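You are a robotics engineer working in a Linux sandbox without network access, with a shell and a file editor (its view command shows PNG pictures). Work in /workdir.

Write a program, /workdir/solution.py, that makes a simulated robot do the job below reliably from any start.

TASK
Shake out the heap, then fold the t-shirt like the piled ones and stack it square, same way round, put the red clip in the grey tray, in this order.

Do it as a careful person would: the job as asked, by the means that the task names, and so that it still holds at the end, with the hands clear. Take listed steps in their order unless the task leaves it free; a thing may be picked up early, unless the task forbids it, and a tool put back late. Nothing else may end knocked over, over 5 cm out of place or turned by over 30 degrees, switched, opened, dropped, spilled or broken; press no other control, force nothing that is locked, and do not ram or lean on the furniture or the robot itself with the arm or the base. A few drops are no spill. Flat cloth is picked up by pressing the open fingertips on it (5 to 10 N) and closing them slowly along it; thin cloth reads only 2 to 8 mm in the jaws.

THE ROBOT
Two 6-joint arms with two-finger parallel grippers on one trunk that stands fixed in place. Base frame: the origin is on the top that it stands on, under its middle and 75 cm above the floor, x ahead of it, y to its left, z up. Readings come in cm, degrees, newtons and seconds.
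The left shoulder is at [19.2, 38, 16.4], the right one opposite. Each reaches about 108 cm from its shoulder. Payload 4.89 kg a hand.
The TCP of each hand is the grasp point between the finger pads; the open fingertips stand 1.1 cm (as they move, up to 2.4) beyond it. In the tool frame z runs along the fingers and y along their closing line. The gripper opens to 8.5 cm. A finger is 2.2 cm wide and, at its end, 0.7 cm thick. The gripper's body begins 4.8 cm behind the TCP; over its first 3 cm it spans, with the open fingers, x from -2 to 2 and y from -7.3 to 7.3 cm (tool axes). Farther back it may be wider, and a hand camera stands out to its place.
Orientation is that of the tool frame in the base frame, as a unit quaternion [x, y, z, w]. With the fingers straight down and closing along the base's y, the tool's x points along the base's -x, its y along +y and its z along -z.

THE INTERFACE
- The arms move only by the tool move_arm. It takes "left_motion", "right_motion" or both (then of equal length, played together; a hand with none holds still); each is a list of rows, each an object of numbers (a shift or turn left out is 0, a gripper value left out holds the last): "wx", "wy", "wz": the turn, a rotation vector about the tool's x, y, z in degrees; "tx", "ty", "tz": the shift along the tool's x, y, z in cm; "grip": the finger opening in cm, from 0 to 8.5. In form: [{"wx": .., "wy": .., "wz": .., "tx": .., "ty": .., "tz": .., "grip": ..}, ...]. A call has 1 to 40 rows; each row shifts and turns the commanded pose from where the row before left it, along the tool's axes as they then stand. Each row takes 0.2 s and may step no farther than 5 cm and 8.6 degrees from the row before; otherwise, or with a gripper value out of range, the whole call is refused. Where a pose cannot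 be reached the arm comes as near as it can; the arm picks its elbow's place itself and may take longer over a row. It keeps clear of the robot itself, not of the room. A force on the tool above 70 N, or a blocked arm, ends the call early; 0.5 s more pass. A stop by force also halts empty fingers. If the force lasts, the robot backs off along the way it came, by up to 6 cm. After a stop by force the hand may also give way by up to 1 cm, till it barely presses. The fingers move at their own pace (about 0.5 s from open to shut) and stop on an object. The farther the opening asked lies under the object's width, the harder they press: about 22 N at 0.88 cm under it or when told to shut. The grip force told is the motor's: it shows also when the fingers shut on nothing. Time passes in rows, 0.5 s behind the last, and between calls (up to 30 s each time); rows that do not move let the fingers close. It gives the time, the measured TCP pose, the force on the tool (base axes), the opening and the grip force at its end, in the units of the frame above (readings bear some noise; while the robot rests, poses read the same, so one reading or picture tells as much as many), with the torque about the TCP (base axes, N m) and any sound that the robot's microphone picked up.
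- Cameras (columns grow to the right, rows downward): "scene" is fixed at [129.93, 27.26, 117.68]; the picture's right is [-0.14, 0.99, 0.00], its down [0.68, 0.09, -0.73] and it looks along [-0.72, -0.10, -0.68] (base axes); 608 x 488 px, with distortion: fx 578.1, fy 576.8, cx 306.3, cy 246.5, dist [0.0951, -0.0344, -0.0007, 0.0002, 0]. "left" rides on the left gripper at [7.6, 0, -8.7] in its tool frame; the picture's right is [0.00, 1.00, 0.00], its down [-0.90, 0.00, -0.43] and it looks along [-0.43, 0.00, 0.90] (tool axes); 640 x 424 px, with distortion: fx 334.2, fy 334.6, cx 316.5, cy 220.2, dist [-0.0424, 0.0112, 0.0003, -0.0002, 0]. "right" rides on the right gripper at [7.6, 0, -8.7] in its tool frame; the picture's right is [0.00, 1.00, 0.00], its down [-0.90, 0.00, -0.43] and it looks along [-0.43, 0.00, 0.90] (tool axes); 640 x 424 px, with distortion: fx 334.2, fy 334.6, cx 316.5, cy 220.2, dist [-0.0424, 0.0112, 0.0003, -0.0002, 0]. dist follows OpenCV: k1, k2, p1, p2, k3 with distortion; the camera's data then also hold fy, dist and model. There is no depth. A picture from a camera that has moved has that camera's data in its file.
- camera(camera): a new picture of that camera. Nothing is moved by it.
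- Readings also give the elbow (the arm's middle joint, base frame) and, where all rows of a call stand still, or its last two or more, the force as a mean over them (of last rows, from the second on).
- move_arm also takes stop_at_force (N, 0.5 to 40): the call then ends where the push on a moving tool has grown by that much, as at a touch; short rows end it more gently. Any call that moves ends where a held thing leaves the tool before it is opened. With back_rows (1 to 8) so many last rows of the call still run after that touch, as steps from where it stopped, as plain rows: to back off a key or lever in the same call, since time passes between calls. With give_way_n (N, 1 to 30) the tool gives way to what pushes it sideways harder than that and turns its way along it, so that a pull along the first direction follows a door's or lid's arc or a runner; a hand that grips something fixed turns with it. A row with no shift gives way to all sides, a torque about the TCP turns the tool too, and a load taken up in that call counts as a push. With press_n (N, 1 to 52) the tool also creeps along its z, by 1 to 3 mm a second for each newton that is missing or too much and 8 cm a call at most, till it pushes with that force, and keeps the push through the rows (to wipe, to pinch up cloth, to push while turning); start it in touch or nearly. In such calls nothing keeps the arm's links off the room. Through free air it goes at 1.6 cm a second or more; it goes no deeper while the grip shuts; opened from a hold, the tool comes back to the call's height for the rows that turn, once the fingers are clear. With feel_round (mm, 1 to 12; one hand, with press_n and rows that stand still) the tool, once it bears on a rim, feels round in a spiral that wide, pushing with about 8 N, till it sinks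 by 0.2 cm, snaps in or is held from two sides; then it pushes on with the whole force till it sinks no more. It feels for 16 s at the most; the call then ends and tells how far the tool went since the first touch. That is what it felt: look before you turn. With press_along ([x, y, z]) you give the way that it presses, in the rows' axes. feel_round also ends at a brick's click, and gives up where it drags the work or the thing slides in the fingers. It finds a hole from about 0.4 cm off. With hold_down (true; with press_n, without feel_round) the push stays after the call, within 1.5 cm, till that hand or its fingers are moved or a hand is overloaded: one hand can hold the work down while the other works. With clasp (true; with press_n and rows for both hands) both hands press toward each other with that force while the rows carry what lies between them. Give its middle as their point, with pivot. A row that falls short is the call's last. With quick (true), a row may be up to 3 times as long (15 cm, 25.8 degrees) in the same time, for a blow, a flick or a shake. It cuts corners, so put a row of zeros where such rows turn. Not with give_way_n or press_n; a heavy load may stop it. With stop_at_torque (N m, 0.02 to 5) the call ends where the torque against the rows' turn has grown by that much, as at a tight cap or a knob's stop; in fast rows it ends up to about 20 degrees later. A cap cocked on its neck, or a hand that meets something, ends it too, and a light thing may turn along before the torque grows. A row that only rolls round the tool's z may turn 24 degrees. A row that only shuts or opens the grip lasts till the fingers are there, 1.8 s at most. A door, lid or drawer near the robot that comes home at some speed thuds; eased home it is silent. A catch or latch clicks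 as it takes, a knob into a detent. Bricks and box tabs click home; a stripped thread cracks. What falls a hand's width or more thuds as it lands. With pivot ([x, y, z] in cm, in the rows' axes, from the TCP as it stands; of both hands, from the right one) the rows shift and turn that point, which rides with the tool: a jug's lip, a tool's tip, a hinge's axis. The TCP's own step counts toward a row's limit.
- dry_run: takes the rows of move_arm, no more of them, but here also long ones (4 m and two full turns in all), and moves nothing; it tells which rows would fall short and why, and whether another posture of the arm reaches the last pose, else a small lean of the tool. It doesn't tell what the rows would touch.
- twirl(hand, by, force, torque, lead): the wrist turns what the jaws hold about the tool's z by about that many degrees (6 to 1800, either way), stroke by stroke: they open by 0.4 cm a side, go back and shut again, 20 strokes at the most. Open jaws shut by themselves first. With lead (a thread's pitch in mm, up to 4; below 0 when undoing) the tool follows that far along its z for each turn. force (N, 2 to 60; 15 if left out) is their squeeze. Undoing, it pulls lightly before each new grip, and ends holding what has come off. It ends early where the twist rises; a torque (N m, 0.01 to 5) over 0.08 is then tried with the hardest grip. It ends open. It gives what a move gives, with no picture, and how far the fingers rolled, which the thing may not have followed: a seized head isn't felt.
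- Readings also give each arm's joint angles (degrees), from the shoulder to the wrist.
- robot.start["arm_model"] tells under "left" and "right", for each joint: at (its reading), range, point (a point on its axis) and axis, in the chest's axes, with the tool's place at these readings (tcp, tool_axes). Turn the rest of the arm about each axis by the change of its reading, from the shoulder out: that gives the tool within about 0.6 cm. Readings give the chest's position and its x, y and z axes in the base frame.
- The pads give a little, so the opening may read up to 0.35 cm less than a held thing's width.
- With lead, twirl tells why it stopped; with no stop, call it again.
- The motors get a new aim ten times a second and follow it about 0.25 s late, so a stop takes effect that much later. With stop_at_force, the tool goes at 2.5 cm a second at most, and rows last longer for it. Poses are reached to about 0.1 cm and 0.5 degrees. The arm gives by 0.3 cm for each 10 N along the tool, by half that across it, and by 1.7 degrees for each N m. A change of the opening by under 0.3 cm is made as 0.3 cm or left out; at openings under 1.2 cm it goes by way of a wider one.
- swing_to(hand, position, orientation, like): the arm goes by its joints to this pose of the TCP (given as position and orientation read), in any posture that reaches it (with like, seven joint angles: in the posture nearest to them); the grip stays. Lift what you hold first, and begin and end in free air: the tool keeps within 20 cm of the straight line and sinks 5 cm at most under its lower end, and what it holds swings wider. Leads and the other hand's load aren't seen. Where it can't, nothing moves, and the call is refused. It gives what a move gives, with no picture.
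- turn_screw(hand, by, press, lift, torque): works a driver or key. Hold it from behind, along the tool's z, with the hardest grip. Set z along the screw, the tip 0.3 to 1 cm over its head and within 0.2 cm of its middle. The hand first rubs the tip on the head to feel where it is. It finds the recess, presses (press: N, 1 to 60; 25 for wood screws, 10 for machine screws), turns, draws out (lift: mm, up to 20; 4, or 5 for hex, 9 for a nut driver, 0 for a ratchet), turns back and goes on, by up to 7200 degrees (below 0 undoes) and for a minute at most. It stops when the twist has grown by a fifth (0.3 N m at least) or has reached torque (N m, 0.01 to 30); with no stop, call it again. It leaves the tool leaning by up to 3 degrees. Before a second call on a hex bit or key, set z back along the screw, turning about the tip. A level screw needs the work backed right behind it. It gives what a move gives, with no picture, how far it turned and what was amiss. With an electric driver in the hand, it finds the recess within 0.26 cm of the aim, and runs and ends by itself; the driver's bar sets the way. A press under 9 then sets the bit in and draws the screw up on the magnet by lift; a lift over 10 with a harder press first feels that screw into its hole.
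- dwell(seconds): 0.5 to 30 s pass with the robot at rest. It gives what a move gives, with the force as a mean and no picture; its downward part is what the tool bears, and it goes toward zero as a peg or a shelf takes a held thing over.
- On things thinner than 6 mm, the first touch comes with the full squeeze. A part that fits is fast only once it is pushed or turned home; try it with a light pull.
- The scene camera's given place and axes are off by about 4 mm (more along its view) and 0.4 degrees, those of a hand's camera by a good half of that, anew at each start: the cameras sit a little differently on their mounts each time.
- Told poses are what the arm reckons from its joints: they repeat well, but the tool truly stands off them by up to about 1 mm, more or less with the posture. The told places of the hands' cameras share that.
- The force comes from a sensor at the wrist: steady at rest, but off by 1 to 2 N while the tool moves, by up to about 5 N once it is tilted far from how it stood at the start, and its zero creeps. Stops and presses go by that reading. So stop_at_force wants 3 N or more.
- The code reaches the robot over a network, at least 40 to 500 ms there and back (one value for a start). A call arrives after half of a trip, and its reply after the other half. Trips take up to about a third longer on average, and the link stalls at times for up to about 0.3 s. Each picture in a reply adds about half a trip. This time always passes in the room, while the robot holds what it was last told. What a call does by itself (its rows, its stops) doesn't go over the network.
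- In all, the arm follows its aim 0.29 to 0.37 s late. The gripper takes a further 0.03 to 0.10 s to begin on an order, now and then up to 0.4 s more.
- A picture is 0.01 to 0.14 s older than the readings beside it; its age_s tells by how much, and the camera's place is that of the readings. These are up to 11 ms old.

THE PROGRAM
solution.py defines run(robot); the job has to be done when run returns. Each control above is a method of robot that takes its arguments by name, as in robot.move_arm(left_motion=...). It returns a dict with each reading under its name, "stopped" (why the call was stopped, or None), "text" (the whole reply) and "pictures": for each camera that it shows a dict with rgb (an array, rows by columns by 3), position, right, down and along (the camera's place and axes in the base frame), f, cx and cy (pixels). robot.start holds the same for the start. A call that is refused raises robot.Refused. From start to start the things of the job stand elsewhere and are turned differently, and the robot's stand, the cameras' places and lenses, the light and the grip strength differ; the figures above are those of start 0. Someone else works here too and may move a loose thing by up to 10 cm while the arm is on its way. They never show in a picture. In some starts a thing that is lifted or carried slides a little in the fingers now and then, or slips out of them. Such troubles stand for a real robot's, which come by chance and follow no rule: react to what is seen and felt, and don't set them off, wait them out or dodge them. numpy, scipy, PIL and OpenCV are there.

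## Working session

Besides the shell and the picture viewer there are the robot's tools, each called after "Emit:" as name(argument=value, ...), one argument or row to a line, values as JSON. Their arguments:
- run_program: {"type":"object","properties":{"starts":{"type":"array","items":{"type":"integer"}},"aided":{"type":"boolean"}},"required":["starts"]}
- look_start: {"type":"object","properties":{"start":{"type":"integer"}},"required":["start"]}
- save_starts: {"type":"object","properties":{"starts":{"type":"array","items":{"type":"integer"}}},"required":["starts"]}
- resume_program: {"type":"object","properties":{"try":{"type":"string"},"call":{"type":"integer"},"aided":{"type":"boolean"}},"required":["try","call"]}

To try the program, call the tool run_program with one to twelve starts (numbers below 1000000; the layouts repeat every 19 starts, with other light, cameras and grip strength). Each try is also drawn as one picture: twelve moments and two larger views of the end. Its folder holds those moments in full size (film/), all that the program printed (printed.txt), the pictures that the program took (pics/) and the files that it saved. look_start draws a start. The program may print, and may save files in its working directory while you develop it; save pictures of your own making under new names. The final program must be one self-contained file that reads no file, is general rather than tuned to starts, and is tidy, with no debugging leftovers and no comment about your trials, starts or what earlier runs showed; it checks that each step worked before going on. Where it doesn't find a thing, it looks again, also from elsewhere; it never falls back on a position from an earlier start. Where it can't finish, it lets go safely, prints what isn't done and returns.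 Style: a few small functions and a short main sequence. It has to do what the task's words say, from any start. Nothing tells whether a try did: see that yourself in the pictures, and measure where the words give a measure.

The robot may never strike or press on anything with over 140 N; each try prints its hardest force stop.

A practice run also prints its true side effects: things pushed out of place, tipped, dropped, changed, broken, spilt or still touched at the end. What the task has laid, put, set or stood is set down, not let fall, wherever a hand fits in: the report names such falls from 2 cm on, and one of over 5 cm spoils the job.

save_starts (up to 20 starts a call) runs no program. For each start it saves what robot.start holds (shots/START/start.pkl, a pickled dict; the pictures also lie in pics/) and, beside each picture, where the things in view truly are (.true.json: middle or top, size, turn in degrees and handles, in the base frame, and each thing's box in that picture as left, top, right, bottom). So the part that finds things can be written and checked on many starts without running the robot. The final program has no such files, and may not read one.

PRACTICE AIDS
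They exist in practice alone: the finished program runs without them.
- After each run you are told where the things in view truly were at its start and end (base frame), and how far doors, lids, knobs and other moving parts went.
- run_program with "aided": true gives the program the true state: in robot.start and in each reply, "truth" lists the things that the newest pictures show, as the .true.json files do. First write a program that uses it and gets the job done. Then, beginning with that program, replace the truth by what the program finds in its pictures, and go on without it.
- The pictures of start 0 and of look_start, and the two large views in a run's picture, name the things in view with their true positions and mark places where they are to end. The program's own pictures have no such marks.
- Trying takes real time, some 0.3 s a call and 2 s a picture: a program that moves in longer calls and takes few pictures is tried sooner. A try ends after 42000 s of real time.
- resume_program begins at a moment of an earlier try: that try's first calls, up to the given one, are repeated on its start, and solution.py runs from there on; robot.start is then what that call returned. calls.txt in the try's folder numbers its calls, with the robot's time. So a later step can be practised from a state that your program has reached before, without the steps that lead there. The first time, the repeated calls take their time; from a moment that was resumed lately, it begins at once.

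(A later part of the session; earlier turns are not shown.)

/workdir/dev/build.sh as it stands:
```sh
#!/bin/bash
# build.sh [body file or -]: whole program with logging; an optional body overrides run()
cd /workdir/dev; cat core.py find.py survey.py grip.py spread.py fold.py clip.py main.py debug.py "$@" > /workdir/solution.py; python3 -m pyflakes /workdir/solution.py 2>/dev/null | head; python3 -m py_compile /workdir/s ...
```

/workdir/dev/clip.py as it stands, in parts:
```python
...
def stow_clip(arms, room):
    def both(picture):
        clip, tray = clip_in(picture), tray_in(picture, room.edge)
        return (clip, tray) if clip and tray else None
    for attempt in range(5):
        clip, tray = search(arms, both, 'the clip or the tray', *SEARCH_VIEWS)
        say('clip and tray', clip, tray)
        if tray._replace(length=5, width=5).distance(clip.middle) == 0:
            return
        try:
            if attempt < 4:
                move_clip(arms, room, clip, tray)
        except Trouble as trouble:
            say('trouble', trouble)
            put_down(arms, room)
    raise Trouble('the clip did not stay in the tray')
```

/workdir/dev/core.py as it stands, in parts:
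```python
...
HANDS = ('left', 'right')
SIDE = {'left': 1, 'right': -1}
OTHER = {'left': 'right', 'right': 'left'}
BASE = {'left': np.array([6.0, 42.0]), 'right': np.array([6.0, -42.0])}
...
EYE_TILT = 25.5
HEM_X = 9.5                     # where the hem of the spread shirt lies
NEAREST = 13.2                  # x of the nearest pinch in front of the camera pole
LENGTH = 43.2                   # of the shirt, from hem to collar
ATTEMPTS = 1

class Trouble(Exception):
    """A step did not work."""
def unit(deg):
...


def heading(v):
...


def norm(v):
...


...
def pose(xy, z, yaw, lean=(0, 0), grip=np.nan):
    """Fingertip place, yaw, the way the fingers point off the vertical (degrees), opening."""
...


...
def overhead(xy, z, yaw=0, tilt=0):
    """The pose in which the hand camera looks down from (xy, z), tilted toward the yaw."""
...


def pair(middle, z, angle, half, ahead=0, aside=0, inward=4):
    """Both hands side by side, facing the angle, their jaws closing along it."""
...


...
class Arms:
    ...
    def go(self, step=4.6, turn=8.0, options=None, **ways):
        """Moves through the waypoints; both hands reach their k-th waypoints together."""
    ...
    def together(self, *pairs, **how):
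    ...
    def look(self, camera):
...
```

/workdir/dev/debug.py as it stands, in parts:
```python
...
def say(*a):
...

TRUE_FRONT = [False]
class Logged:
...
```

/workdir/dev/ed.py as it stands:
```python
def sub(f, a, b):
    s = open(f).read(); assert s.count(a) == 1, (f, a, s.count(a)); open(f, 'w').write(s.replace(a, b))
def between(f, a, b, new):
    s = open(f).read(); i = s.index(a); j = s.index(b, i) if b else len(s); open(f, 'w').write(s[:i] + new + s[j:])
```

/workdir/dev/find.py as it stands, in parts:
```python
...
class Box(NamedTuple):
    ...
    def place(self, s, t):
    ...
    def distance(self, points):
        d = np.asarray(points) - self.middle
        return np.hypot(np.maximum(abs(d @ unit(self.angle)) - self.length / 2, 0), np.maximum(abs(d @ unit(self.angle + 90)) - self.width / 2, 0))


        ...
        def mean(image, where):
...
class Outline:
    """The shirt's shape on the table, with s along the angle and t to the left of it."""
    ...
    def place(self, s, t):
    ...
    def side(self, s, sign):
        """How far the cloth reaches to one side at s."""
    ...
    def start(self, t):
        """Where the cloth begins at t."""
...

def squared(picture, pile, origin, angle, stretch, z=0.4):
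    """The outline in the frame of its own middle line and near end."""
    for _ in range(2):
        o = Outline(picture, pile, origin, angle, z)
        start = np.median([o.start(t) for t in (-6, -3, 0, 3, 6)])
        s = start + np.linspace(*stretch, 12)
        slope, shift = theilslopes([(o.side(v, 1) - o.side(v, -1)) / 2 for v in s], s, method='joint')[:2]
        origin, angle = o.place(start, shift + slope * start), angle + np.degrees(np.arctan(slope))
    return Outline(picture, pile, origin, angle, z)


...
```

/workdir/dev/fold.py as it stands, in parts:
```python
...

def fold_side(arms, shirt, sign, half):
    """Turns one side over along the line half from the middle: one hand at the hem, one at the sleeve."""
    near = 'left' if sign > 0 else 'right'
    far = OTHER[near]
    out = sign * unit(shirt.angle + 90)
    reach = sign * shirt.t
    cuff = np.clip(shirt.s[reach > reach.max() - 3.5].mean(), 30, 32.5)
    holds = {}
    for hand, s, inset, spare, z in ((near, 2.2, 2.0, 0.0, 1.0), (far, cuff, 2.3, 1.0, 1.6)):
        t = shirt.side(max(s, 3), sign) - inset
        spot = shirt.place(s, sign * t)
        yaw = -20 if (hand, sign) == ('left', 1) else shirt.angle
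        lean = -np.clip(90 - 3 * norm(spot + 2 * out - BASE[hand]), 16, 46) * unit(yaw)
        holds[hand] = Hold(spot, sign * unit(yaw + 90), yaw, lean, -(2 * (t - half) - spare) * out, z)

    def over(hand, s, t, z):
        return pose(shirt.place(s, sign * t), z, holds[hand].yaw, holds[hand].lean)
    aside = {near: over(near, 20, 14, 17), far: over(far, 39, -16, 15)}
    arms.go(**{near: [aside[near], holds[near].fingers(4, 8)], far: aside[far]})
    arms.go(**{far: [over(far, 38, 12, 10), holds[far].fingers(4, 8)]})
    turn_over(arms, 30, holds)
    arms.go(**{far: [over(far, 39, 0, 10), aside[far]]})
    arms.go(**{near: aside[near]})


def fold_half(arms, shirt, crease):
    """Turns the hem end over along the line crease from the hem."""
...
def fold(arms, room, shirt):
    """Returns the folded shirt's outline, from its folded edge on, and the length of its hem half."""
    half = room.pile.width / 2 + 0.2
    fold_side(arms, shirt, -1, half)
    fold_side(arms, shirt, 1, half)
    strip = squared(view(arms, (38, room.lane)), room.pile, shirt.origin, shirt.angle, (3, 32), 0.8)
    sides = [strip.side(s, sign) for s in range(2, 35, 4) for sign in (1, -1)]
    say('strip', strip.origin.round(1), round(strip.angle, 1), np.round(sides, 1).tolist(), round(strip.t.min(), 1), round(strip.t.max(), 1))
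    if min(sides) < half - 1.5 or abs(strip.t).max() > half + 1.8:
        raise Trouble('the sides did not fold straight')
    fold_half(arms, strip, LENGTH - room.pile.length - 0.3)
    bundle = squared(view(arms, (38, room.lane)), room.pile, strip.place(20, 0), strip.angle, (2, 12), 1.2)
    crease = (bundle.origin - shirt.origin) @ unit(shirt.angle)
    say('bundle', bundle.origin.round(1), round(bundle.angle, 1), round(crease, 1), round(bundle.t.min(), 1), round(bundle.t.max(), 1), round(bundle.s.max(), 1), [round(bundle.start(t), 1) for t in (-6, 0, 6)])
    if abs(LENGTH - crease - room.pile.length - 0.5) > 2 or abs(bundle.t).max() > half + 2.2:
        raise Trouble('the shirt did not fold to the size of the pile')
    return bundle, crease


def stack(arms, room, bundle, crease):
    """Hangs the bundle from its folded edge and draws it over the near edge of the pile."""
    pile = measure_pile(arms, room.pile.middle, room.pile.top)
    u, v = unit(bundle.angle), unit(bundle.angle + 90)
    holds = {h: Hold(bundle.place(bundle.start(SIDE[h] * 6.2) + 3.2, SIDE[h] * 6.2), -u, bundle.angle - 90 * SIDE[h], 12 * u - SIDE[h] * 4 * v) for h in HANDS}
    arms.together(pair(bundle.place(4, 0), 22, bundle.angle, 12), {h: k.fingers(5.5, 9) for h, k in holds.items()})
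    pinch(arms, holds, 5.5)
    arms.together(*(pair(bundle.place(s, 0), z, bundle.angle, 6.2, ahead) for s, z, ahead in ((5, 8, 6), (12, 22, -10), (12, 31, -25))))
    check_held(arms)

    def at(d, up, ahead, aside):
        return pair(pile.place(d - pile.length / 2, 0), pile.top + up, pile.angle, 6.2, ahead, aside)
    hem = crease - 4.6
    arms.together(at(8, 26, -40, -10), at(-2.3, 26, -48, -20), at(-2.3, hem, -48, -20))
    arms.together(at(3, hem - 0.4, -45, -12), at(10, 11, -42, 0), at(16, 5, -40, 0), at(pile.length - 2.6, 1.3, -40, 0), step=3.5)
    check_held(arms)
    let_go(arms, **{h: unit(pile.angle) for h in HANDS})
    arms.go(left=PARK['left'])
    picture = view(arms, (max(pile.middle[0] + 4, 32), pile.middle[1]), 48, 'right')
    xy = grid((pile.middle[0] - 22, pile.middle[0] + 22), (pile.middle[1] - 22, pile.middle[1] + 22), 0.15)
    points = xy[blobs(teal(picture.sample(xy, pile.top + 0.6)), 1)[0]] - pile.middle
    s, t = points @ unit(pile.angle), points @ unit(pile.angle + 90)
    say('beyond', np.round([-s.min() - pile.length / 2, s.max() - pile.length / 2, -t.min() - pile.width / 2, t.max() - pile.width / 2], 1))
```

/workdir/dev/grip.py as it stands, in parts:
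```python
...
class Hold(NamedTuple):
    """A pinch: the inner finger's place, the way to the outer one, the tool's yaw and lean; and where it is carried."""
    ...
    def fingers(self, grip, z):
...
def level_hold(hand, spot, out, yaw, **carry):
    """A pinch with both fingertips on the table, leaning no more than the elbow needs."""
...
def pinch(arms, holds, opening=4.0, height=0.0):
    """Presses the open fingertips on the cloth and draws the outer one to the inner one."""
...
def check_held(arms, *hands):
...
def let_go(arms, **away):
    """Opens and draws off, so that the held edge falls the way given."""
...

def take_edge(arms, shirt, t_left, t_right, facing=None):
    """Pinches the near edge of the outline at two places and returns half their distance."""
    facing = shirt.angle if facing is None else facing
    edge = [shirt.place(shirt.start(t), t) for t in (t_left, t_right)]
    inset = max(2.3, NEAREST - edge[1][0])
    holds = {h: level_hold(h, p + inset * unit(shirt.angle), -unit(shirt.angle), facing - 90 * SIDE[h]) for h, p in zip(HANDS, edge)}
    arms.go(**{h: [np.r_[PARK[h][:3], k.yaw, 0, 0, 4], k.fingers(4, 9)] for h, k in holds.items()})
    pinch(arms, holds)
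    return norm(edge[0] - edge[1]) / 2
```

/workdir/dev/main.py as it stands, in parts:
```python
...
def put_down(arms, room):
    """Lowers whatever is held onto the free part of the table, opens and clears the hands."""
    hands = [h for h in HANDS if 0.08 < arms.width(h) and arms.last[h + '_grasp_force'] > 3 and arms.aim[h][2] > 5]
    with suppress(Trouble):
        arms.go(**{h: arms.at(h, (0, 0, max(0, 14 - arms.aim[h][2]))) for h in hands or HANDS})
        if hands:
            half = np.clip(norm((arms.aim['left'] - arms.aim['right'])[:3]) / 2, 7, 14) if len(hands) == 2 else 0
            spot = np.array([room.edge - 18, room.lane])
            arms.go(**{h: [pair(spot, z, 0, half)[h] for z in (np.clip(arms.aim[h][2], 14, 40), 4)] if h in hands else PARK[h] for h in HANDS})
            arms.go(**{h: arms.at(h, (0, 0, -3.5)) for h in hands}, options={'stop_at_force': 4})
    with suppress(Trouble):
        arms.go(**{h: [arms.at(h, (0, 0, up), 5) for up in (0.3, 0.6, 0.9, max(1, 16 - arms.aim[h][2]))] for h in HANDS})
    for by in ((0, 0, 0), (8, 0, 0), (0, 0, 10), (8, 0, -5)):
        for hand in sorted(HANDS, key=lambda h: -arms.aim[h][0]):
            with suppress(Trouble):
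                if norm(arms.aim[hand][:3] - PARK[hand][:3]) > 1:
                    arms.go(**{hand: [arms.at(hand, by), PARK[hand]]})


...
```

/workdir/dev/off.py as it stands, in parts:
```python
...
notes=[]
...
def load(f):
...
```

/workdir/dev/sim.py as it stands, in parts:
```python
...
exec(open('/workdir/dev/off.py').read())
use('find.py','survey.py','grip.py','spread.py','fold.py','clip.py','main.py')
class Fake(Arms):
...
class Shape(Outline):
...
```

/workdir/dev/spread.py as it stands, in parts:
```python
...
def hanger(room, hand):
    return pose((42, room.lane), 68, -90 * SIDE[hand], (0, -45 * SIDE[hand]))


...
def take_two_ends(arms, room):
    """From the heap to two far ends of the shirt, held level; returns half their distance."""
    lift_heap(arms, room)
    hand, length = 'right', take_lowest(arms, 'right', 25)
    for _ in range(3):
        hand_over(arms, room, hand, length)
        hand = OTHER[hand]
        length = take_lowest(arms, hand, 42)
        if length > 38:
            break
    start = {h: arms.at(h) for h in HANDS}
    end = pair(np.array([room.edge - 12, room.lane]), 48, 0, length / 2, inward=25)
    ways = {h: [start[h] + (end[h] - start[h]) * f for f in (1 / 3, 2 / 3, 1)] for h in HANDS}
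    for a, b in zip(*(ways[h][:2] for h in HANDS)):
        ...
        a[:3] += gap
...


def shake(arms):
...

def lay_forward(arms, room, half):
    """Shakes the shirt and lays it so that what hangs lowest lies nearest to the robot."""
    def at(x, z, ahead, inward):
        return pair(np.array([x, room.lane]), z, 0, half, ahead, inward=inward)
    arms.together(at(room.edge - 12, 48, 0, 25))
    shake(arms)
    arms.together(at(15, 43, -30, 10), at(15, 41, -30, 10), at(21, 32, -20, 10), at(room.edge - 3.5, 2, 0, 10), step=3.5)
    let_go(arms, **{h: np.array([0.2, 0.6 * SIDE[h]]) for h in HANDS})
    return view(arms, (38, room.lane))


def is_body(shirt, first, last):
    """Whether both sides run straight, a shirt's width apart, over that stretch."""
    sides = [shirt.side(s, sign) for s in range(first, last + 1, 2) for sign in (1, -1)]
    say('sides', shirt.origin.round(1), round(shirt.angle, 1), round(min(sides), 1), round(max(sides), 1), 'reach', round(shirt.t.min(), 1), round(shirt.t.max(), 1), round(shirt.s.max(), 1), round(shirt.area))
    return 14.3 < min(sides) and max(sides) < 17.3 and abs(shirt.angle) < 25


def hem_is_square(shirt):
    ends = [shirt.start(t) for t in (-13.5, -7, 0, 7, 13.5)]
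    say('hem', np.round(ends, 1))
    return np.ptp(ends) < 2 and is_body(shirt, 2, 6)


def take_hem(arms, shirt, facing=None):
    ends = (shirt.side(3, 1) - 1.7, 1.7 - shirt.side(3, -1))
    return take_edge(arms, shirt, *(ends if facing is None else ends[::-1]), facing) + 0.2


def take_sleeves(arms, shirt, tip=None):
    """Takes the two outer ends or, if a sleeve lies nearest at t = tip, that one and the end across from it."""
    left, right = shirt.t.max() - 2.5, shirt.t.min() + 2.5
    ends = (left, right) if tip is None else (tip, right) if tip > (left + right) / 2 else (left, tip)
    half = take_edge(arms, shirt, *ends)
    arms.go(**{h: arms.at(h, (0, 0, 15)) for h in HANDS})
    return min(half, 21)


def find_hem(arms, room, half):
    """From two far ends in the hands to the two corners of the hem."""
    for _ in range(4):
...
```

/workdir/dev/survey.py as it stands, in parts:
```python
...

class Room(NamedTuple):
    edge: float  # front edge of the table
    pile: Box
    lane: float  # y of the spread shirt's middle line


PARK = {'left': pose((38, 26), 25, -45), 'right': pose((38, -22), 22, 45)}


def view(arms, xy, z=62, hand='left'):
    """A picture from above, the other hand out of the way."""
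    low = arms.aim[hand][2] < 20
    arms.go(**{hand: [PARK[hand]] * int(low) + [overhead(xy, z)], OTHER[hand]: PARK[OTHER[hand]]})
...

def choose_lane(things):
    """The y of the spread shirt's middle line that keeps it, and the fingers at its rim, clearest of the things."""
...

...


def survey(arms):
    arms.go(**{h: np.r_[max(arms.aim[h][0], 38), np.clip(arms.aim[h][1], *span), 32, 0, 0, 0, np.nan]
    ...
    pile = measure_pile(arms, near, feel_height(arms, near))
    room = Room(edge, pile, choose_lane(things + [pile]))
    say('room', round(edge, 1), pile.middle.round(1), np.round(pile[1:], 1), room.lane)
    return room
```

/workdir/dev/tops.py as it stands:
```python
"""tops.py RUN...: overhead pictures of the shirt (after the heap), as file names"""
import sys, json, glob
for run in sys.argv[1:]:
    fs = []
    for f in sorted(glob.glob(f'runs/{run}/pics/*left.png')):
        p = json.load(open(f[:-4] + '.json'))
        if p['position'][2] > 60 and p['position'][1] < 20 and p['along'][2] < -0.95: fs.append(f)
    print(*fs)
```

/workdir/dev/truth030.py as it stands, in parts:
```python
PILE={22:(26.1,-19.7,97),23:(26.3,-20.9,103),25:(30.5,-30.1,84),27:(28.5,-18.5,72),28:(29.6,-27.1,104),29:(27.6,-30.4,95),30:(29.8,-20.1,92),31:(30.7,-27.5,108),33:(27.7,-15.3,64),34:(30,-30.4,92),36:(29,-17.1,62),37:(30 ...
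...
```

```bash
cd /workdir/dev; git -C /workdir status >/dev/null 2>&1 || (cd /workdir/dev && git init -q . && git add -A >/dev/null && git -c user.name=x -c user.email=x@x commit -qm ctx4); cat > /tmp/e.py <<'E'
exec(open('ed.py').read())
sub('core.py', "HEM_X = 9.5                     #", "HEM_X = 11.0                    #")
sub('find.py', """        d = np.asarray(points) - self.middle
        return np.hypot(np.maximum(abs(d @ unit(self.angle)) - self.length / 2, 0), np.maximum(abs(d @ unit(self.angle + 90)) - self.width / 2, 0))
""", """        \"\"\"From the rim; below zero inside.\"\"\"
        d = np.asarray(points) - self.middle
        s, t = abs(d @ unit(self.angle)) - self.length / 2, abs(d @ unit(self.angle + 90)) - self.width / 2
        return np.hypot(np.maximum(s, 0), np.maximum(t, 0)) + np.minimum(np.maximum(s, t), 0)

    def grown(self, by):
        return self._replace(length=self.length + 2 * by, width=self.width + 2 * by)
""")
sub('find.py', """def squared(picture""", """def cornered(picture, pile, shirt):
    \"\"\"The outline in the frame of the line between its two near corners.\"\"\"
    left, right = (shirt.place(shirt.s[i], shirt.t[i]) for i in ((k * shirt.t - shirt.s).argmax() for k in (0.6, -0.6)))
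    return Outline(picture, pile, (left + right) / 2, heading(left - right) - 90)


def squared(picture""")
between('survey.py', "class Room", "PARK =", '''class Room(NamedTuple):
    edge: float    # x of the table's front edge
    pile: Box
    things: list   # what the fingers keep clear of
    lane: Box      # from the middle of the spread shirt's hem toward its collar
    middle: float  # y of the free part of the table

    def gap(self, points):
        return np.min([thing.distance(points) for thing in self.things], 0)


''')
between('survey.py', "def choose_lane", "def survey", '''def plan(edge, pile, others):
    """Lays the work out so that the shirt, and the fingers at its rim, stay clearest of the things."""
    room = Room(edge, pile, [pile.grown(3.0)] + [thing.grown(0.7) for thing in others], None, 0)

    def crowding(points):
        return (np.maximum(0.8 - room.gap(points), 0) ** 2).sum()

    def lane_cost(lane):
        pinches = np.array([lane.place(s, t) for s in (1, 3, 29.5, 31.5) for t in (-21.5, 21.5)])
        return crowding(pinches) + np.maximum(pinches[:, 0] + 3 - edge, 0).sum() + 0.1 * abs(lane.middle[1] - 9) + 0.3 * lane.angle
    lane = min((Box(np.array([HEM_X + 0.2 * angle, y]), angle, 0, 0) for y in np.arange(6, 13.1, 0.5) for angle in range(8)), key=lane_cost)
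    rim = np.array([(x, t) for x in range(16, 28, 2) for t in (-17, 17)] + [(edge - d, t) for d in (3, 6, 9) for t in (-23, 23)])
    return room._replace(lane=lane, middle=min(np.arange(6, 19.1, 0.5), key=lambda y: crowding(rim + (0, y)) + 0.1 * abs(y - 9)))


''')
sub('survey.py', "    room = Room(edge, pile, choose_lane(things + [pile]))\n    say('room', round(edge, 1), pile.middle.round(1), np.round(pile[1:], 1), room.lane)",
 "    room = plan(edge, pile, things)\n    say('room', round(edge, 1), pile.middle.round(1), np.round(pile[1:], 1), room.lane[:2], room.middle)")
between('grip.py', "def take_edge", None, '''def keep_off(room, hold_at, t, limit):
    """The hold nearest to t, on the way to the limit, whose fingers come down clear of the other things."""
    holds = [hold_at(v) for v in np.linspace(t, limit, 13)]
    return max(holds, key=lambda k: min(1.2, room.gap([k.spot, k.spot + 4 * k.out]).min()))


def take_edge(arms, room, shirt, t_left, t_right, facing=None):
    """Pinches the near edge of the outline at two places and returns half their distance."""
    facing = shirt.angle if facing is None else facing
    inset = max(2.3, NEAREST - shirt.place(shirt.start(t_right), t_right)[0])

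    def hold(hand, t):
        return level_hold(hand, shirt.place(shirt.start(t) + inset, t), -unit(shirt.angle), facing - 90 * SIDE[hand])
    holds = {h: keep_off(room, lambda v: hold(h, v), t, t + 6 * np.sign(t_left + t_right - 2 * t)) for h, t in zip(HANDS, (t_left, t_right))}
    arms.go(**{h: [np.r_[PARK[h][:3], k.yaw, 0, 0, 4], k.fingers(4, 9)] for h, k in holds.items()})
    pinch(arms, holds)
    return norm(holds['left'].spot - holds['right'].spot) / 2
''')
sub('spread.py', "pose((42, room.lane), 68,", "pose((room.edge - 8, room.lane.middle[1]), 68,")
sub('spread.py', "np.array([room.edge - 12, room.lane]), 48, 0, length / 2", "np.array([room.edge - 12, room.lane.middle[1]]), 48, 0, length / 2")
between('spread.py', "def lay_forward", None, '''def lay_forward(arms, room, half):
    """Shakes the shirt and lays it so that what hangs lowest lies nearest to the robot."""
    def at(x, z, ahead, inward=10):
        return pair(np.array([x, room.middle]), z, 0, half, ahead, inward=inward)
    near = 13 + 0.5 * max(room.middle - 12, 0)
    arms.together(at(room.edge - 12, 48, 0, 25))
    shake(arms)
    arms.together(at(near, 44, -30), at(near, 39, -30), at(room.edge - 12, 24, -10), at(room.edge - 3.5, 4, 0), at(room.edge - 3.5, 2.5, 0))
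    let_go(arms, **{h: np.array([0.2, 0.5 * SIDE[h]]) for h in HANDS})
    return view(arms, (38, room.middle))


def is_body(shirt, stretch, slack):
    """Whether both sides run straight, a shirt's width apart, over that stretch."""
    say('sides', shirt.origin.round(1), round(shirt.angle, 1), [round(float(shirt.side(s, sign)), 1) for sign in (1, -1) for s in (stretch[0], stretch[-1])], 'reach', round(shirt.t.min(), 1), round(shirt.t.max(), 1), round(shirt.s.max(), 1), round(shirt.area))
    return abs(shirt.angle % 90 - 45) > 15 and all(abs(shirt.side(s, sign) - 15.7) < 1.4 + slack * s for s in stretch for sign in (1, -1))


def is_hem(shirt, slack):
    """Whether the near edge is straight and has two square corners."""
    ends = [shirt.start(t) for t in (-13.5, -7, 0, 7, 13.5)]
    say('hem', np.round(ends, 1))
    return is_body(shirt, (2, 5, 8), slack) and np.ptp(ends) < 2


def take_hem(arms, room, shirt, facing=None):
    ends = (shirt.side(3, 1) - 1.7, 1.7 - shirt.side(3, -1))
    return take_edge(arms, room, shirt, *(ends if facing is None else ends[::-1]), facing) + 0.2


def take_sleeves(arms, room, shirt, tip=None):
    """Takes the two outer ends or, if a sleeve lies nearest at t = tip, that one and the end across from it."""
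    left, right = shirt.t.max() - 2.5, shirt.t.min() + 2.5
    ends = (left, right) if tip is None else (tip, right) if tip > (left + right) / 2 else (left, tip)
    half = take_edge(arms, room, shirt, *ends)
    arms.go(**{h: arms.at(h, (0, 0, 15)) for h in HANDS})
    return min(half, 21)


def find_hem(arms, room, half):
    """From two far ends in the hands to the two corners of the hem."""
    for lays_left in (3, 2, 1, 0):
        picture = lay_forward(arms, room, half)
        shirt = Outline(picture, room.pile, (10, room.middle), 0)
        hem = cornered(picture, room.pile, shirt)
        if is_hem(hem, 0.2):
            return take_hem(arms, room, hem)
        if lays_left:
            by_sleeves = is_body(squared(picture, room.pile, shirt.origin, 0, (6, 13)), (7, 10, 13), 0.05)
            half = take_sleeves(arms, room, shirt, None if by_sleeves else shirt.t[shirt.s < shirt.s.min() + 2].mean())
    raise Trouble('the hem did not come to lie open')


def lay_by_hem(arms, room, half):
    """Shakes the shirt and draws it in over the table's edge, which smooths the sleeves and the collar."""
    lane, edge = room.lane, room.edge - room.lane.middle[0]

    def at(s, z):
        return pair(lane.place(s, 0), z, lane.angle, half, inward=0)
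    arms.together(at(edge - 14, 25), at(edge - 9, 53))
    shake(arms)
    arms.together(at(edge + 7, 44), at(edge + 7, 25), at(edge - 2, 10), at(6.5, 6.5), at(2.1, 3), at(1.7, 2))
    check_held(arms)
    let_go(arms, **{h: -0.6 * unit(lane.angle) for h in HANDS})
    arms.go(**{h: arms.at(h, (14, 0, 6)) for h in HANDS})
    return squared(view(arms, (38, lane.middle[1])), room.pile, lane.middle, lane.angle, (3, 20))


def turn_round(arms, room, half):
    """Puts the hem down a quarter turn round, changes hands, and turns on."""
    x, y = min(30.5, room.edge - 17.3), room.lane.middle[1]

    def at(y, z, angle):
        return pair(np.array([x, y]), z, angle, half)
    arms.together(at(y, 22, 0), at(y, 37, 0), at(15, 37, 45), at(19, 35, 90))
    arms.together(at(23, 19, 90), at(8, 2, 90), step=3.5)
    let_go(arms, **{h: np.array([0, -0.6]) for h in HANDS})
    picture = view(arms, (38, 12))
    hem = cornered(picture, room.pile, Outline(picture, room.pile, (x, 5), 90))
    if not is_hem(hem, 0.3):
        raise Trouble('the hem did not stay open')
    half = take_hem(arms, room, hem, facing=hem.angle - 180)
    arms.together(at(12, 15, -90), at(13, 36, -90), at(12, 38, -45), at(y, 38, 0))
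    return half


def lies_flat(shirt, room):
    return (is_body(shirt, range(7, 22, 2), 0) and is_hem(shirt, 0) and abs(shirt.angle - room.lane.angle) < 7
            and min(shirt.t.max(), -shirt.t.min()) > 17.5 and shirt.s.max() > min(41, room.edge - shirt.origin[0]))


def front_is_up(arms, room, shirt):
    y = shirt.place(40, 0)[1]
    arms.go(left=[pose((50, y + 14), 36, -90), overhead((room.edge + 17, y), 25, -170, 35)])
    picture = arms.look('left')
    say('face', TRUE_FRONT[0], shirt.origin.round(2).tolist(), round(shirt.angle, 2))
    arms.go(left=pose((46, y + 14), 28, -70))
    return TRUE_FRONT[0] or FORCE.pop()


def spread_out(arms, room):
    """From the heap to a shirt that lies flat, its back up and its hem toward the robot."""
    half = find_hem(arms, room, take_two_ends(arms, room))
    for _ in range(6):
        shirt = lay_by_hem(arms, room, half)
        if not lies_flat(shirt, room):
            half = find_hem(arms, room, take_sleeves(arms, room, shirt))
        elif front_is_up(arms, room, shirt):
            half = turn_round(arms, room, take_hem(arms, room, shirt))
        else:
            return shirt
    raise Trouble('the shirt did not come to lie flat')
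''')
between('fold.py', "def fold_side", "    def over(", '''def fold_side(arms, room, shirt, sign, half):
    """Turns one side over along the line half from the middle: one hand at the hem, one at the sleeve."""
    near = 'left' if sign > 0 else 'right'
    far = OTHER[near]

    def hold(hand, s, t, spare, z):
        spot, out = shirt.place(s, sign * t), sign * unit(shirt.angle + 90)
        yaw = -20 if (hand, sign) == ('left', 1) else shirt.angle
        lean = -np.clip(90 - 3 * norm(spot + 2 * out - BASE[hand]), 16, 46) * unit(yaw)
        return Hold(spot, sign * unit(yaw + 90), yaw, lean, -(2 * (t - half) - spare) * out, z)
    reach = sign * shirt.t
    cuff = np.clip(shirt.s[reach > reach.max() - 3.5].mean(), 29.5, 31.5)
    holds = {near: hold(near, 2.2, shirt.side(3, sign) - 2, 0, 1.0),
             far: keep_off(room, lambda t: hold(far, cuff, t, 1, 1.6), np.clip(shirt.side(cuff, sign) - 2.3, 16, 19.5), 16)}

''')
sub('fold.py', "fold_side(arms, shirt, -1, half)\n    fold_side(arms, shirt, 1, half)", "fold_side(arms, room, shirt, -1, half)\n    fold_side(arms, room, shirt, 1, half)")
sub('fold.py', "half = room.pile.width / 2 + 0.2", "half = room.pile.width / 2 - 0.1")
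sub('fold.py', "squared(view(arms, (38, room.lane)), room.pile, shirt.origin", "squared(view(arms, (38, room.lane.middle[1])), room.pile, shirt.origin")
sub('fold.py', "squared(view(arms, (38, room.lane)), room.pile, strip.place", "squared(view(arms, (38, room.lane.middle[1])), room.pile, strip.place")
sub('fold.py', "LENGTH - room.pile.length - 0.3)", "LENGTH - room.pile.length + 0.7)")
sub('fold.py', "return pair(pile.place(d - pile.length / 2, 0),", "return pair(pile.place(d - pile.length / 2, 0.4),")
sub('fold.py', "at(pile.length - 2.6, 1.3, -40, 0)", "at(pile.length - 2.1, 1.3, -40, 0)")
sub('clip.py', "if tray._replace(length=5, width=5).distance(clip.middle) == 0:", "if tray.distance(clip.middle) < -2.5:")
sub('main.py', "np.array([room.edge - 18, room.lane])", "np.array([room.edge - 18, room.middle])")
sub('debug.py', "TRUE_FRONT = [False]", "TRUE_FRONT = [False]; FORCE = [False] * 9 + [True]")
sub('spread.py', "    return TRUE_FRONT[0] or FORCE.pop()", "    return FORCE.pop() or TRUE_FRONT[0]")
E
python3 /tmp/e.py && grep -n 'room.lane\b[^.]' *.py | grep -v '^lib\|^t[12]' ; cat > t1.py <<'E'
exec(open('sim.py').read()); exec(open('truth030.py').read())
def show(name,a):
    bad=[(float(g[0]),)+tuple(g[1].split()[1:]) for g in a.gaps if g[0]<1.2]; a.gaps=[]
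    if bad: print('   ',name,bad)
rooms=[]
for s in range(19):
    T={}
    for f in glob.glob(f'../shots/{s}/pics/*.true.json'):
        for t in json.load(open(f))['things']:
            if t['name']!='folded teal t-shirt' or t['centre'][2]>3: T[t['name']]=t
    p=PILE.get(s+19) or (*T['folded teal t-shirt']['centre'][:2],T['folded teal t-shirt']['yaw'])
    B=lambda n:Box(np.array(T[n]['centre'][:2]),T[n]['yaw'],*T[n]['size'][:2])
    room=plan(45 if s==4 else 50,Box(np.array(p[:2]),p[2]-90,21.9,17.8,4.6),[B('clip tray'),B('red clip')]); rooms.append(room)
    print(s,room.lane.middle,room.lane.angle,room.middle,room.gap([room.lane.place(30.5,t) for t in (-20,20)]).round(1))
FORCE=[0]*99; TRUE_FRONT=[0]
for s in (4,5,13,14):
    room=rooms[s]; y=room.lane.middle[1]; a=Fake(**PARK); print('layout',s); a.look=lambda c:None
    sh=Shape(room.lane.middle,room.lane.angle,31,24); squared=lambda p,pile,o,ang,st,z=0: Shape(o,ang); Outline=lambda p,pile,o,ang: Shape(np.array(o)+(0,1.3),ang); cornered=lambda p,pile,o:o
    a.aim=pair(np.array([38,y]),48,0,22,inward=25); lay_forward(a,room,22.5); show('fwd',a)
    take_hem(a,room,Shape((17,room.middle),0)); show('takefwd',a)
    lay_by_hem(a,room,14.3); show('hem',a)
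    front_is_up(a,room,sh); show('face',a)
    h=take_hem(a,room,sh); show('take',a)
    turn_round(a,room,h); show('turn',a)
    view(a,(38,y)); take_sleeves(a,room,sh); show('sleeves',a)
    view(a,(38,y)); fold_side(a,room,sh,-1,9); show('right',a); fold_side(a,room,sh,1,9); show('left',a)
    view(a,(38,y)); show('view',a); fold_half(a,sh,21); show('half',a); view(a,(38,y)); show('view',a)
E
python3 t1.py
```

```text
spread.py:160:    lane, edge = room.lane, room.edge - room.lane.middle[0]
survey.py:73:    say('room', round(edge, 1), pile.middle.round(1), np.round(pile[1:], 1), room.lane[:2], room.middle)
0 [11.  9.] 0 10.5 [ 2.5 17.3]
1 [11.  9.] 0 9.0 [4.7 6.9]
2 [11.  9.] 0 10.5 [ 2.4 15.6]
3 [11. 13.] 0 10.0 [ 2.9 18. ]
4 [11. 11.] 0 17.5 [ 3.5 14.5]
5 [11.  9.] 0 9.0 [7.4 4.5]
6 [11.  9.] 0 9.0 [ 8.2 14.7]
7 [11.2 13. ] 1 15.5 [ 2.  13.2]
8 [11.  12.5] 0 14.5 [ 2.6 12.2]
9 [11. 10.] 0 10.5 [ 2.5 10.9]
10 [11.  9.] 0 9.0 [6.4 6.4]
11 [11.6 13. ] 3 16.0 [ 2.4 11.6]
12 [11.  10.5] 0 11.0 [ 2.7 15.8]
13 [12.4 13. ] 7 18.5 [2.2 4.8]
14 [11.2 13. ] 1 19.0 [ 2.3 15.5]
15 [11.  9.] 0 9.0 [ 7.1 15.2]
16 [11.  9.] 0 9.0 [ 5.2 12.7]
17 [11.  12.5] 0 17.5 [ 2.4 15.3]
18 [11.  9.] 0 9.0 [ 3.9 10.7]
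layout 4
    takefwd [(1.1, '23/23', 'l.w3-r.w3', 'L[17,32,10,-90,-1,41]', 'R[17,4,9,90,0,0]')]
layout 5
layout 13
    takefwd [(0.4, '23/23', 'l.w3-r.w3', 'L[17,33,10,-90,-2,43]', 'R[17,5,9,90,0,0]'), (0.8, '1/1', 'l.w3-r.w3', 'L[17,33,6,-90,0,42]', 'R[17,5,5,90,0,0]'), (0.8, '1/3', 'l.w3-r.w3', 'L[17,33,3,-90,0,42]', 'R[17,5,2,90,0,0]'), (0.8, '1/6', 'l.w3-r.w3', 'L[17,33,1,-90,0,42]', 'R[17,5,0,90,0,0]')]
    left [(-99.0, '9/10', 'right', 'unreachable', 'L[14,29,9,-20,-43,16]', 'R[43,35,9,7,-16,-2]'), (-99.0, '1/1', 'right', 'unreachable', 'L[14,29,6,-20,-43,16]', 'R[41,38,5,7,-16,-2]'), (-99.0, '1/3', 'right', 'unreachable', 'L[14,29,3,-20,-43,16]', 'R[41,38,2,7,-16,-2]')]
    half [(1.1, '21/21', 'l.w3-r.w3', 'L[12,20,8,-83,-3,24]', 'R[14,6,8,97,-2,15]')]
layout 14
    takefwd [(0.1, '23/23', 'l.w3-r.w3', 'L[17,33,10,-90,0,44]', 'R[17,5,9,90,0,0]'), (0.1, '1/1', 'l.w3-r.w3', 'L[17,33,6,-90,0,44]', 'R[17,5,5,90,0,0]'), (0.1, '1/3', 'l.w3-r.w3', 'L[17,33,3,-90,0,44]', 'R[17,5,2,90,0,0]'), (0.1, '1/6', 'l.w3-r.w3', 'L[17,33,1,-90,0,44]', 'R[17,5,0,90,0,0]')]bash: git: command not found
```

```bash
cd /workdir/dev; mkdir -p ../bak/ctx5a; cp *.py ../bak/ctx5a/; cat > /tmp/e.py <<'E'
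exec(open('ed.py').read())
sub('spread.py', "return abs(shirt.angle % 90 - 45) > 15 and all(", "return all(")
sub('spread.py', "        if is_hem(hem, 0.2):", "        if is_hem(hem, 0.2) and abs(hem.angle) < 35:")
sub('grip.py', "    arms.go(**{h: [np.r_[PARK[h][:3], k.yaw", "    if norm(holds['left'].lean) > 30:\n        holds['right'] = holds['right']._replace(lean=0.25 * holds['left'].lean)\n    arms.go(**{h: [np.r_[PARK[h][:3], k.yaw")
sub('fold.py', "np.clip(shirt.side(cuff, sign) - 2.3, 16, 19.5), 16)}", "max(16, min(shirt.side(cuff, sign) - 2.3, 19.5, reach)), 16)}")
sub('fold.py', """    reach = sign * shirt.t
    cuff = np.clip(shirt.s[reach > reach.max() - 3.5].mean(), 29.5, 31.5)
""", """    cuff = np.clip(shirt.s[sign * shirt.t > (sign * shirt.t).max() - 3.5].mean(), 29.5, 31.5)
    reach = 33.5 - sign * shirt.place(cuff, 0)[1]
""")
E
python3 /tmp/e.py; python3 t1.py | tail -n +20; cat > t3.py <<'E'
exec(open('sim.py').read())
import subprocess
for run in sys.argv[1:]:
    log=open(f'../runs/{run}/log.txt').read(); r=[l for l in log.split('\n') if l.startswith('room')][0]
    import re; v=list(map(float,re.findall(r'-?\d+\.?\d*',r))); pile=Box(np.array(v[1:3]),*v[3:7])
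    for f in subprocess.run(['python3','dev/tops.py',run],cwd='/workdir',capture_output=True,text=True).stdout.split()[:4]:
        p=load('/workdir/'+f); notes.clear()
        try:
            sh=Outline(p,pile,(10,p.eye[1]),0); hem=cornered(p,pile,sh); ok=is_hem(hem,0.2); b=is_body(squared(p,pile,sh.origin,0,(6,13)),(7,10,13),0.05)
            print(f[5:],ok,b,notes[0],notes[1][:62])
        except Trouble as e: print(f,e)
E
python3 t3.py 033_start0 033_start5 033_start14 033_start4 033_start10 033_start17 034_start10 034_start5
```

```text
layout 4
layout 5
layout 13
    half [(1.1, '21/21', 'l.w3-r.w3', 'L[12,20,8,-83,-3,24]', 'R[14,6,8,97,-2,15]')]
layout 14
033_start0/pics/053_left.png False False hem [ 2.   0.6 -0.2 -2.4  7.2] sides [34.1  4.9] 20.1 [10.8, 13.6, 13.8, 18.4] reach -18.8 26
033_start0/pics/069_left.png False False hem [-0.   0.4  0.8 -1.4 -0.8] sides [17.8  8.8] 7.9 [19.2, 23.0, 17.6, 17.6] reach -18.0 24.
033_start0/pics/083_left.png False False hem [-0.2 -1.   0.8 -1.2 -0.2] sides [19.3 14.2] 7.9 [15.4, 16.0, 17.6, 19.8] reach -22.0 16.
033_start0/pics/097_left.png False False hem [ 0.2 -0.8 -0.  -0.6 -0. ] sides [16.7 13. ] 3.1 [15.4, 19.6, 16.8, 18.0] reach -18.8 19.
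033_start5/pics/053_left.png False False hem [ 3.   1.   0.2 -0.2 12.8] sides [25.9  7.8] 8.4 [10.2, 10.0, 12.0, 21.8] reach -27.0 18.
033_start5/pics/069_left.png True True hem [-0.2 -0.4 -0.6 -0.4  0.2] sides [17.5  8.3] 1.9 [15.0, 15.0, 15.6, 16.0] reach -23.2 17.
033_start5/pics/083_left.png True True hem [-0.  -0.8 -2.  -1.8 -0.2] sides [23.9  7. ] 0.4 [14.8, 14.8, 15.0, 16.2] reach -22.8 21.
033_start5/pics/097_left.png False False hem [ 2.8 -0.2 -1.  -0.6 55. ] sides [20.4  8.7] 15.2 [10.0, 9.8, 12.6, 19.6] reach -25.4 11.
033_start14/pics/054_left.png False False hem [-0.  -1.4 -0.8 -0.8 -0.4] sides [29.  10.6] 8.6 [14.6, 14.8, 15.6, 19.2] reach -24.2 23.
033_start14/pics/069_left.png False True hem [-0.  -0.4 -0.6 -0.4 -0. ] sides [19.2 11.5] 10.5 [13.4, 13.4, 14.6, 19.2] reach -22.0 17
033_start4/pics/053_left.png False False hem [ 2.4 -0.4 -1.  -1.2 11.4] sides [24.5 14.7] 2.5 [11.4, 9.8, 13.2, 21.0] reach -29.0 21.4
033_start4/pics/068_left.png True True hem [-0.2 -0.6 -0.6 -0.4 -0. ] sides [14.9  9.8] 4.1 [15.6, 15.2, 16.0, 16.2] reach -20.0 20.
033_start4/pics/083_left.png True True hem [-0.2 -0.2 -0.4 -0.4 -0.4] sides [11.4 10.4] 0.0 [15.6, 15.6, 15.8, 15.4] reach -19.8 19.
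033_start4/pics/111_left.png False False hem [55.  -0.   0.4 -0.  55. ] sides [10.9 11.2] -0.7 [8.8, 8.8, 8.8, 9.4] reach -9.8 8.8 38.
033_start10/pics/053_left.png True True hem [-0.4 -2.  -2.4 -1.2 -0.4] sides [27.1 10.9] -4.2 [15.8, 16.2, 15.8, 15.6] reach -23.2 23
033_start10/pics/068_left.png True True hem [-0.4 -0.6 -0.6 -0.6 -0.2] sides [22.7  8.6] 3.3 [15.6, 15.8, 16.0, 15.8] reach -23.6 23.
033_start10/pics/083_left.png True True hem [-0.4 -0.4 -0.4 -0.6 -0.4] sides [11.6  8.9] 1.5 [15.6, 15.4, 15.4, 15.0] reach -20.0 20.
033_start10/pics/111_left.png False False hem [55.   0.2  0.4 -0.  55. ] sides [9.8 8.9] 1.4 [9.0, 9.0, 9.4, 9.6] reach -9.6 9.0 43.8 7
033_start17/pics/053_left.png False False hem [ 2.6 -0.6 -1.2 -0.8 17.6] sides [24.8 16.6] 9.3 [11.2, 10.4, 13.0, 21.4] reach -30.4 17.
033_start17/pics/068_left.png True True hem [-0.2 -1.  -1.4 -1.  -0. ] sides [16.8 11.6] 0.0 [15.0, 14.8, 15.6, 15.4] reach -22.0 23.
033_start17/pics/083_left.png True True hem [-0.2 -0.4 -0.4 -0.4 -0.2] sides [11.5 12.4] 1.1 [15.8, 15.2, 15.6, 15.4] reach -21.2 18.
033_start17/pics/111_left.png False False hem [55.   0.2  0.4  0.2 55. ] sides [10.  12.4] 1.3 [9.2, 9.2, 9.6, 9.6] reach -9.6 9.2 43.4
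034_start10/pics/087_left.png False False hem [18.2 -0.6 -0.6 -0.   2. ] sides [24.9  9.4] -11.6 [13.6, 22.8, 11.4, 10.8] reach -18.4 2
034_start5/pics/054_left.png False False hem [ 5.  -0.  -0.2 -0.2 16.6] sides [25.6  9.9] 3.2 [11.0, 8.4, 11.6, 19.2] reach -27.6 17.2
```

```bash
cd /workdir/dev; cat > /tmp/e.py <<'E'
exec(open('ed.py').read())
sub('spread.py', "return is_body(shirt, (2, 5, 8), slack) and np.ptp(ends) < 2", "return is_body(shirt, (2, 5, 8, 11), slack) and max(map(abs, ends)) < 1.7")
sub('spread.py', "is_hem(hem, 0.2) and", "is_hem(hem, 0.18) and")
sub('spread.py', "min(41, room.edge - shirt.origin[0]))", "min(41, room.edge + 2.5 - shirt.origin[0]))")
sub('core.py', "ATTEMPTS = 1", "ATTEMPTS = 2")
E
python3 /tmp/e.py; grep -h '^sides \[1[01]' ../runs/033_start4/log.txt
./build.sh; python3 mock.py 033_start17 | tail; grep -v '^\[' /tmp/mock/log.txt | cut -c1-150 | head -20; sed 's/\[False\] \* 9 + \[True\]/[False] * 9/' -i ../solution.py; python3 mock.py 033_start17 | tail;  grep -v '^\[' /tmp/mock/log.txt | cut -c1-150 | tail -12; ./build.sh
```

```text
sides [11.1 10.4] 0.5 15.2 15.4 reach -20.2 19.4 36.6 1157
sides [11.1 10.4] 0.5 15.4 15.8 reach -20.2 19.4 36.6 1157
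Shirt: the hem did not stay open
Shirt: the shirt was not found
Not done: the shirt is not folded and stacked
tray score 0.08
pile ends 0.059 0.018
room 50.2 [ 28.9 -17.2] [-28.2  22.1  18.    4.4] (array([11. , 12.5]), 0) 18.0
tip [43.9  4.5 43.2] 26.1
tip [44.5 14.5 24.8] 43.3
hem [ 2.6 -0.6 -1.2 -0.8 17.6]
sides [24.8 16.6] 9.3 [11.2, 7.0, 13.0, 23.8] reach -30.4 17.0 28.0 791
sides [26. 25.] -21.2 [3.4, 17.2, 17.6, 19.6] reach -26.0 18.8 32.8 791
hem [-0.2 -1.  -1.4 -1.  -0. ]
sides [16.8 11.6] 0.0 [15.0, 14.8, 15.6, 17.0] reach -21.6 23.4 30.8 1031
sides [11.  12.5] 0.4 [15.4, 15.4, 15.4, 15.2] reach -21.0 19.0 42.6 1320
hem [0.4 0.2 0.2 0.2 0.2]
sides [11.  12.5] 0.4 [15.6, 15.2, 15.8, 15.4] reach -21.0 19.0 42.6 1320
face False [11.0, 12.47] 0.35
hem [-0.6 -0.8 -0.8 -0.8 -1. ]
sides [30.7  4.1] -269.2 [20.2, 20.2, 20.8, 21.2] reach -22.8 20.6 18.0 774
TROUBLE the hem did not stay open
TROUBLE the shirt was not found
tray score 0.06
tray score 0.063
face False [11.0, 12.47] 0.35
strip [10.6 12.3] 0.9 [9.4, 9.4, 9.4, 9.4, 9.4, 9.4, 9.4, 9.2, 9.4, 9.2, 9.2, 9.2, 9.2, 9.2, 9.2, 9.2, 9.2, 9.0] -9.4 9.4
bundle [31.2 12.6] 0.9 20.2 -9.8 9.6 21.4 [np.float64(-0.0), np.float64(-0.0), np.float64(0.2)]
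pile ends 0.06 0.018
beyond [ 2.  -0.1  1.9  0.8]
tray score 0.08
clip and tray Box(middle=array([40.20999527, 61.41999817]), angle=0.0, length=5.599997520446777, width=3.100001811981201, top=0.0) Box(middle=array([2
clip Box(middle=array([40.34999847, 61.63999939]), angle=0.0, length=5.799999237060547, width=2.9000015258789062, top=0.0) True 1.9000015258789062 0
trouble the clip was not gripped
tray score 0.06
tray score 0.063
clip and tray Box(middle=array([29.61799622, 51.46589661]), angle=23.025501251220703, length=5.6600341796875, width=2.809309959411621, top=0.0) Box(mi
```

```bash
cd /workdir/dev; cat > /tmp/e.py <<'E'
exec(open('ed.py').read())
sub('spread.py', "room.edge + 2.5 - shirt.origin[0]", "room.edge + 1.5 - shirt.origin[0]")
sub('find.py', """    left, right = (shirt.place(shirt.s[i], shirt.t[i]) for i in ((k * shirt.t - shirt.s).argmax() for k in (0.6, -0.6)))
    return Outline(picture, pile, (left + right) / 2, heading(left - right) - 90)""",
"""    left, right = (np.c_[shirt.s, shirt.t][(k * shirt.t - shirt.s).argmax()] for k in (0.6, -0.6))
    return Outline(picture, pile, shirt.place(*(left + right) / 2), shirt.angle + heading(left - right) - 90)""")
E
python3 /tmp/e.py; ./build.sh; python3 mock.py 033_start17 | tail; grep -v '^\[' /tmp/mock/log.txt | cut -c1-150 | sed -n 15,18p
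```

```text
Shirt: the hem did not stay open
Shirt: the shirt was not found
Not done: the shirt is not folded and stacked
hem [-0.6 -0.8 -0.8 -0.8 -1. ]
sides [30.7  4.1] 90.8 [20.2, 20.2, 20.8, 21.2] reach -22.8 20.6 18.0 774
TROUBLE the hem did not stay open
TROUBLE the shirt was not found
```

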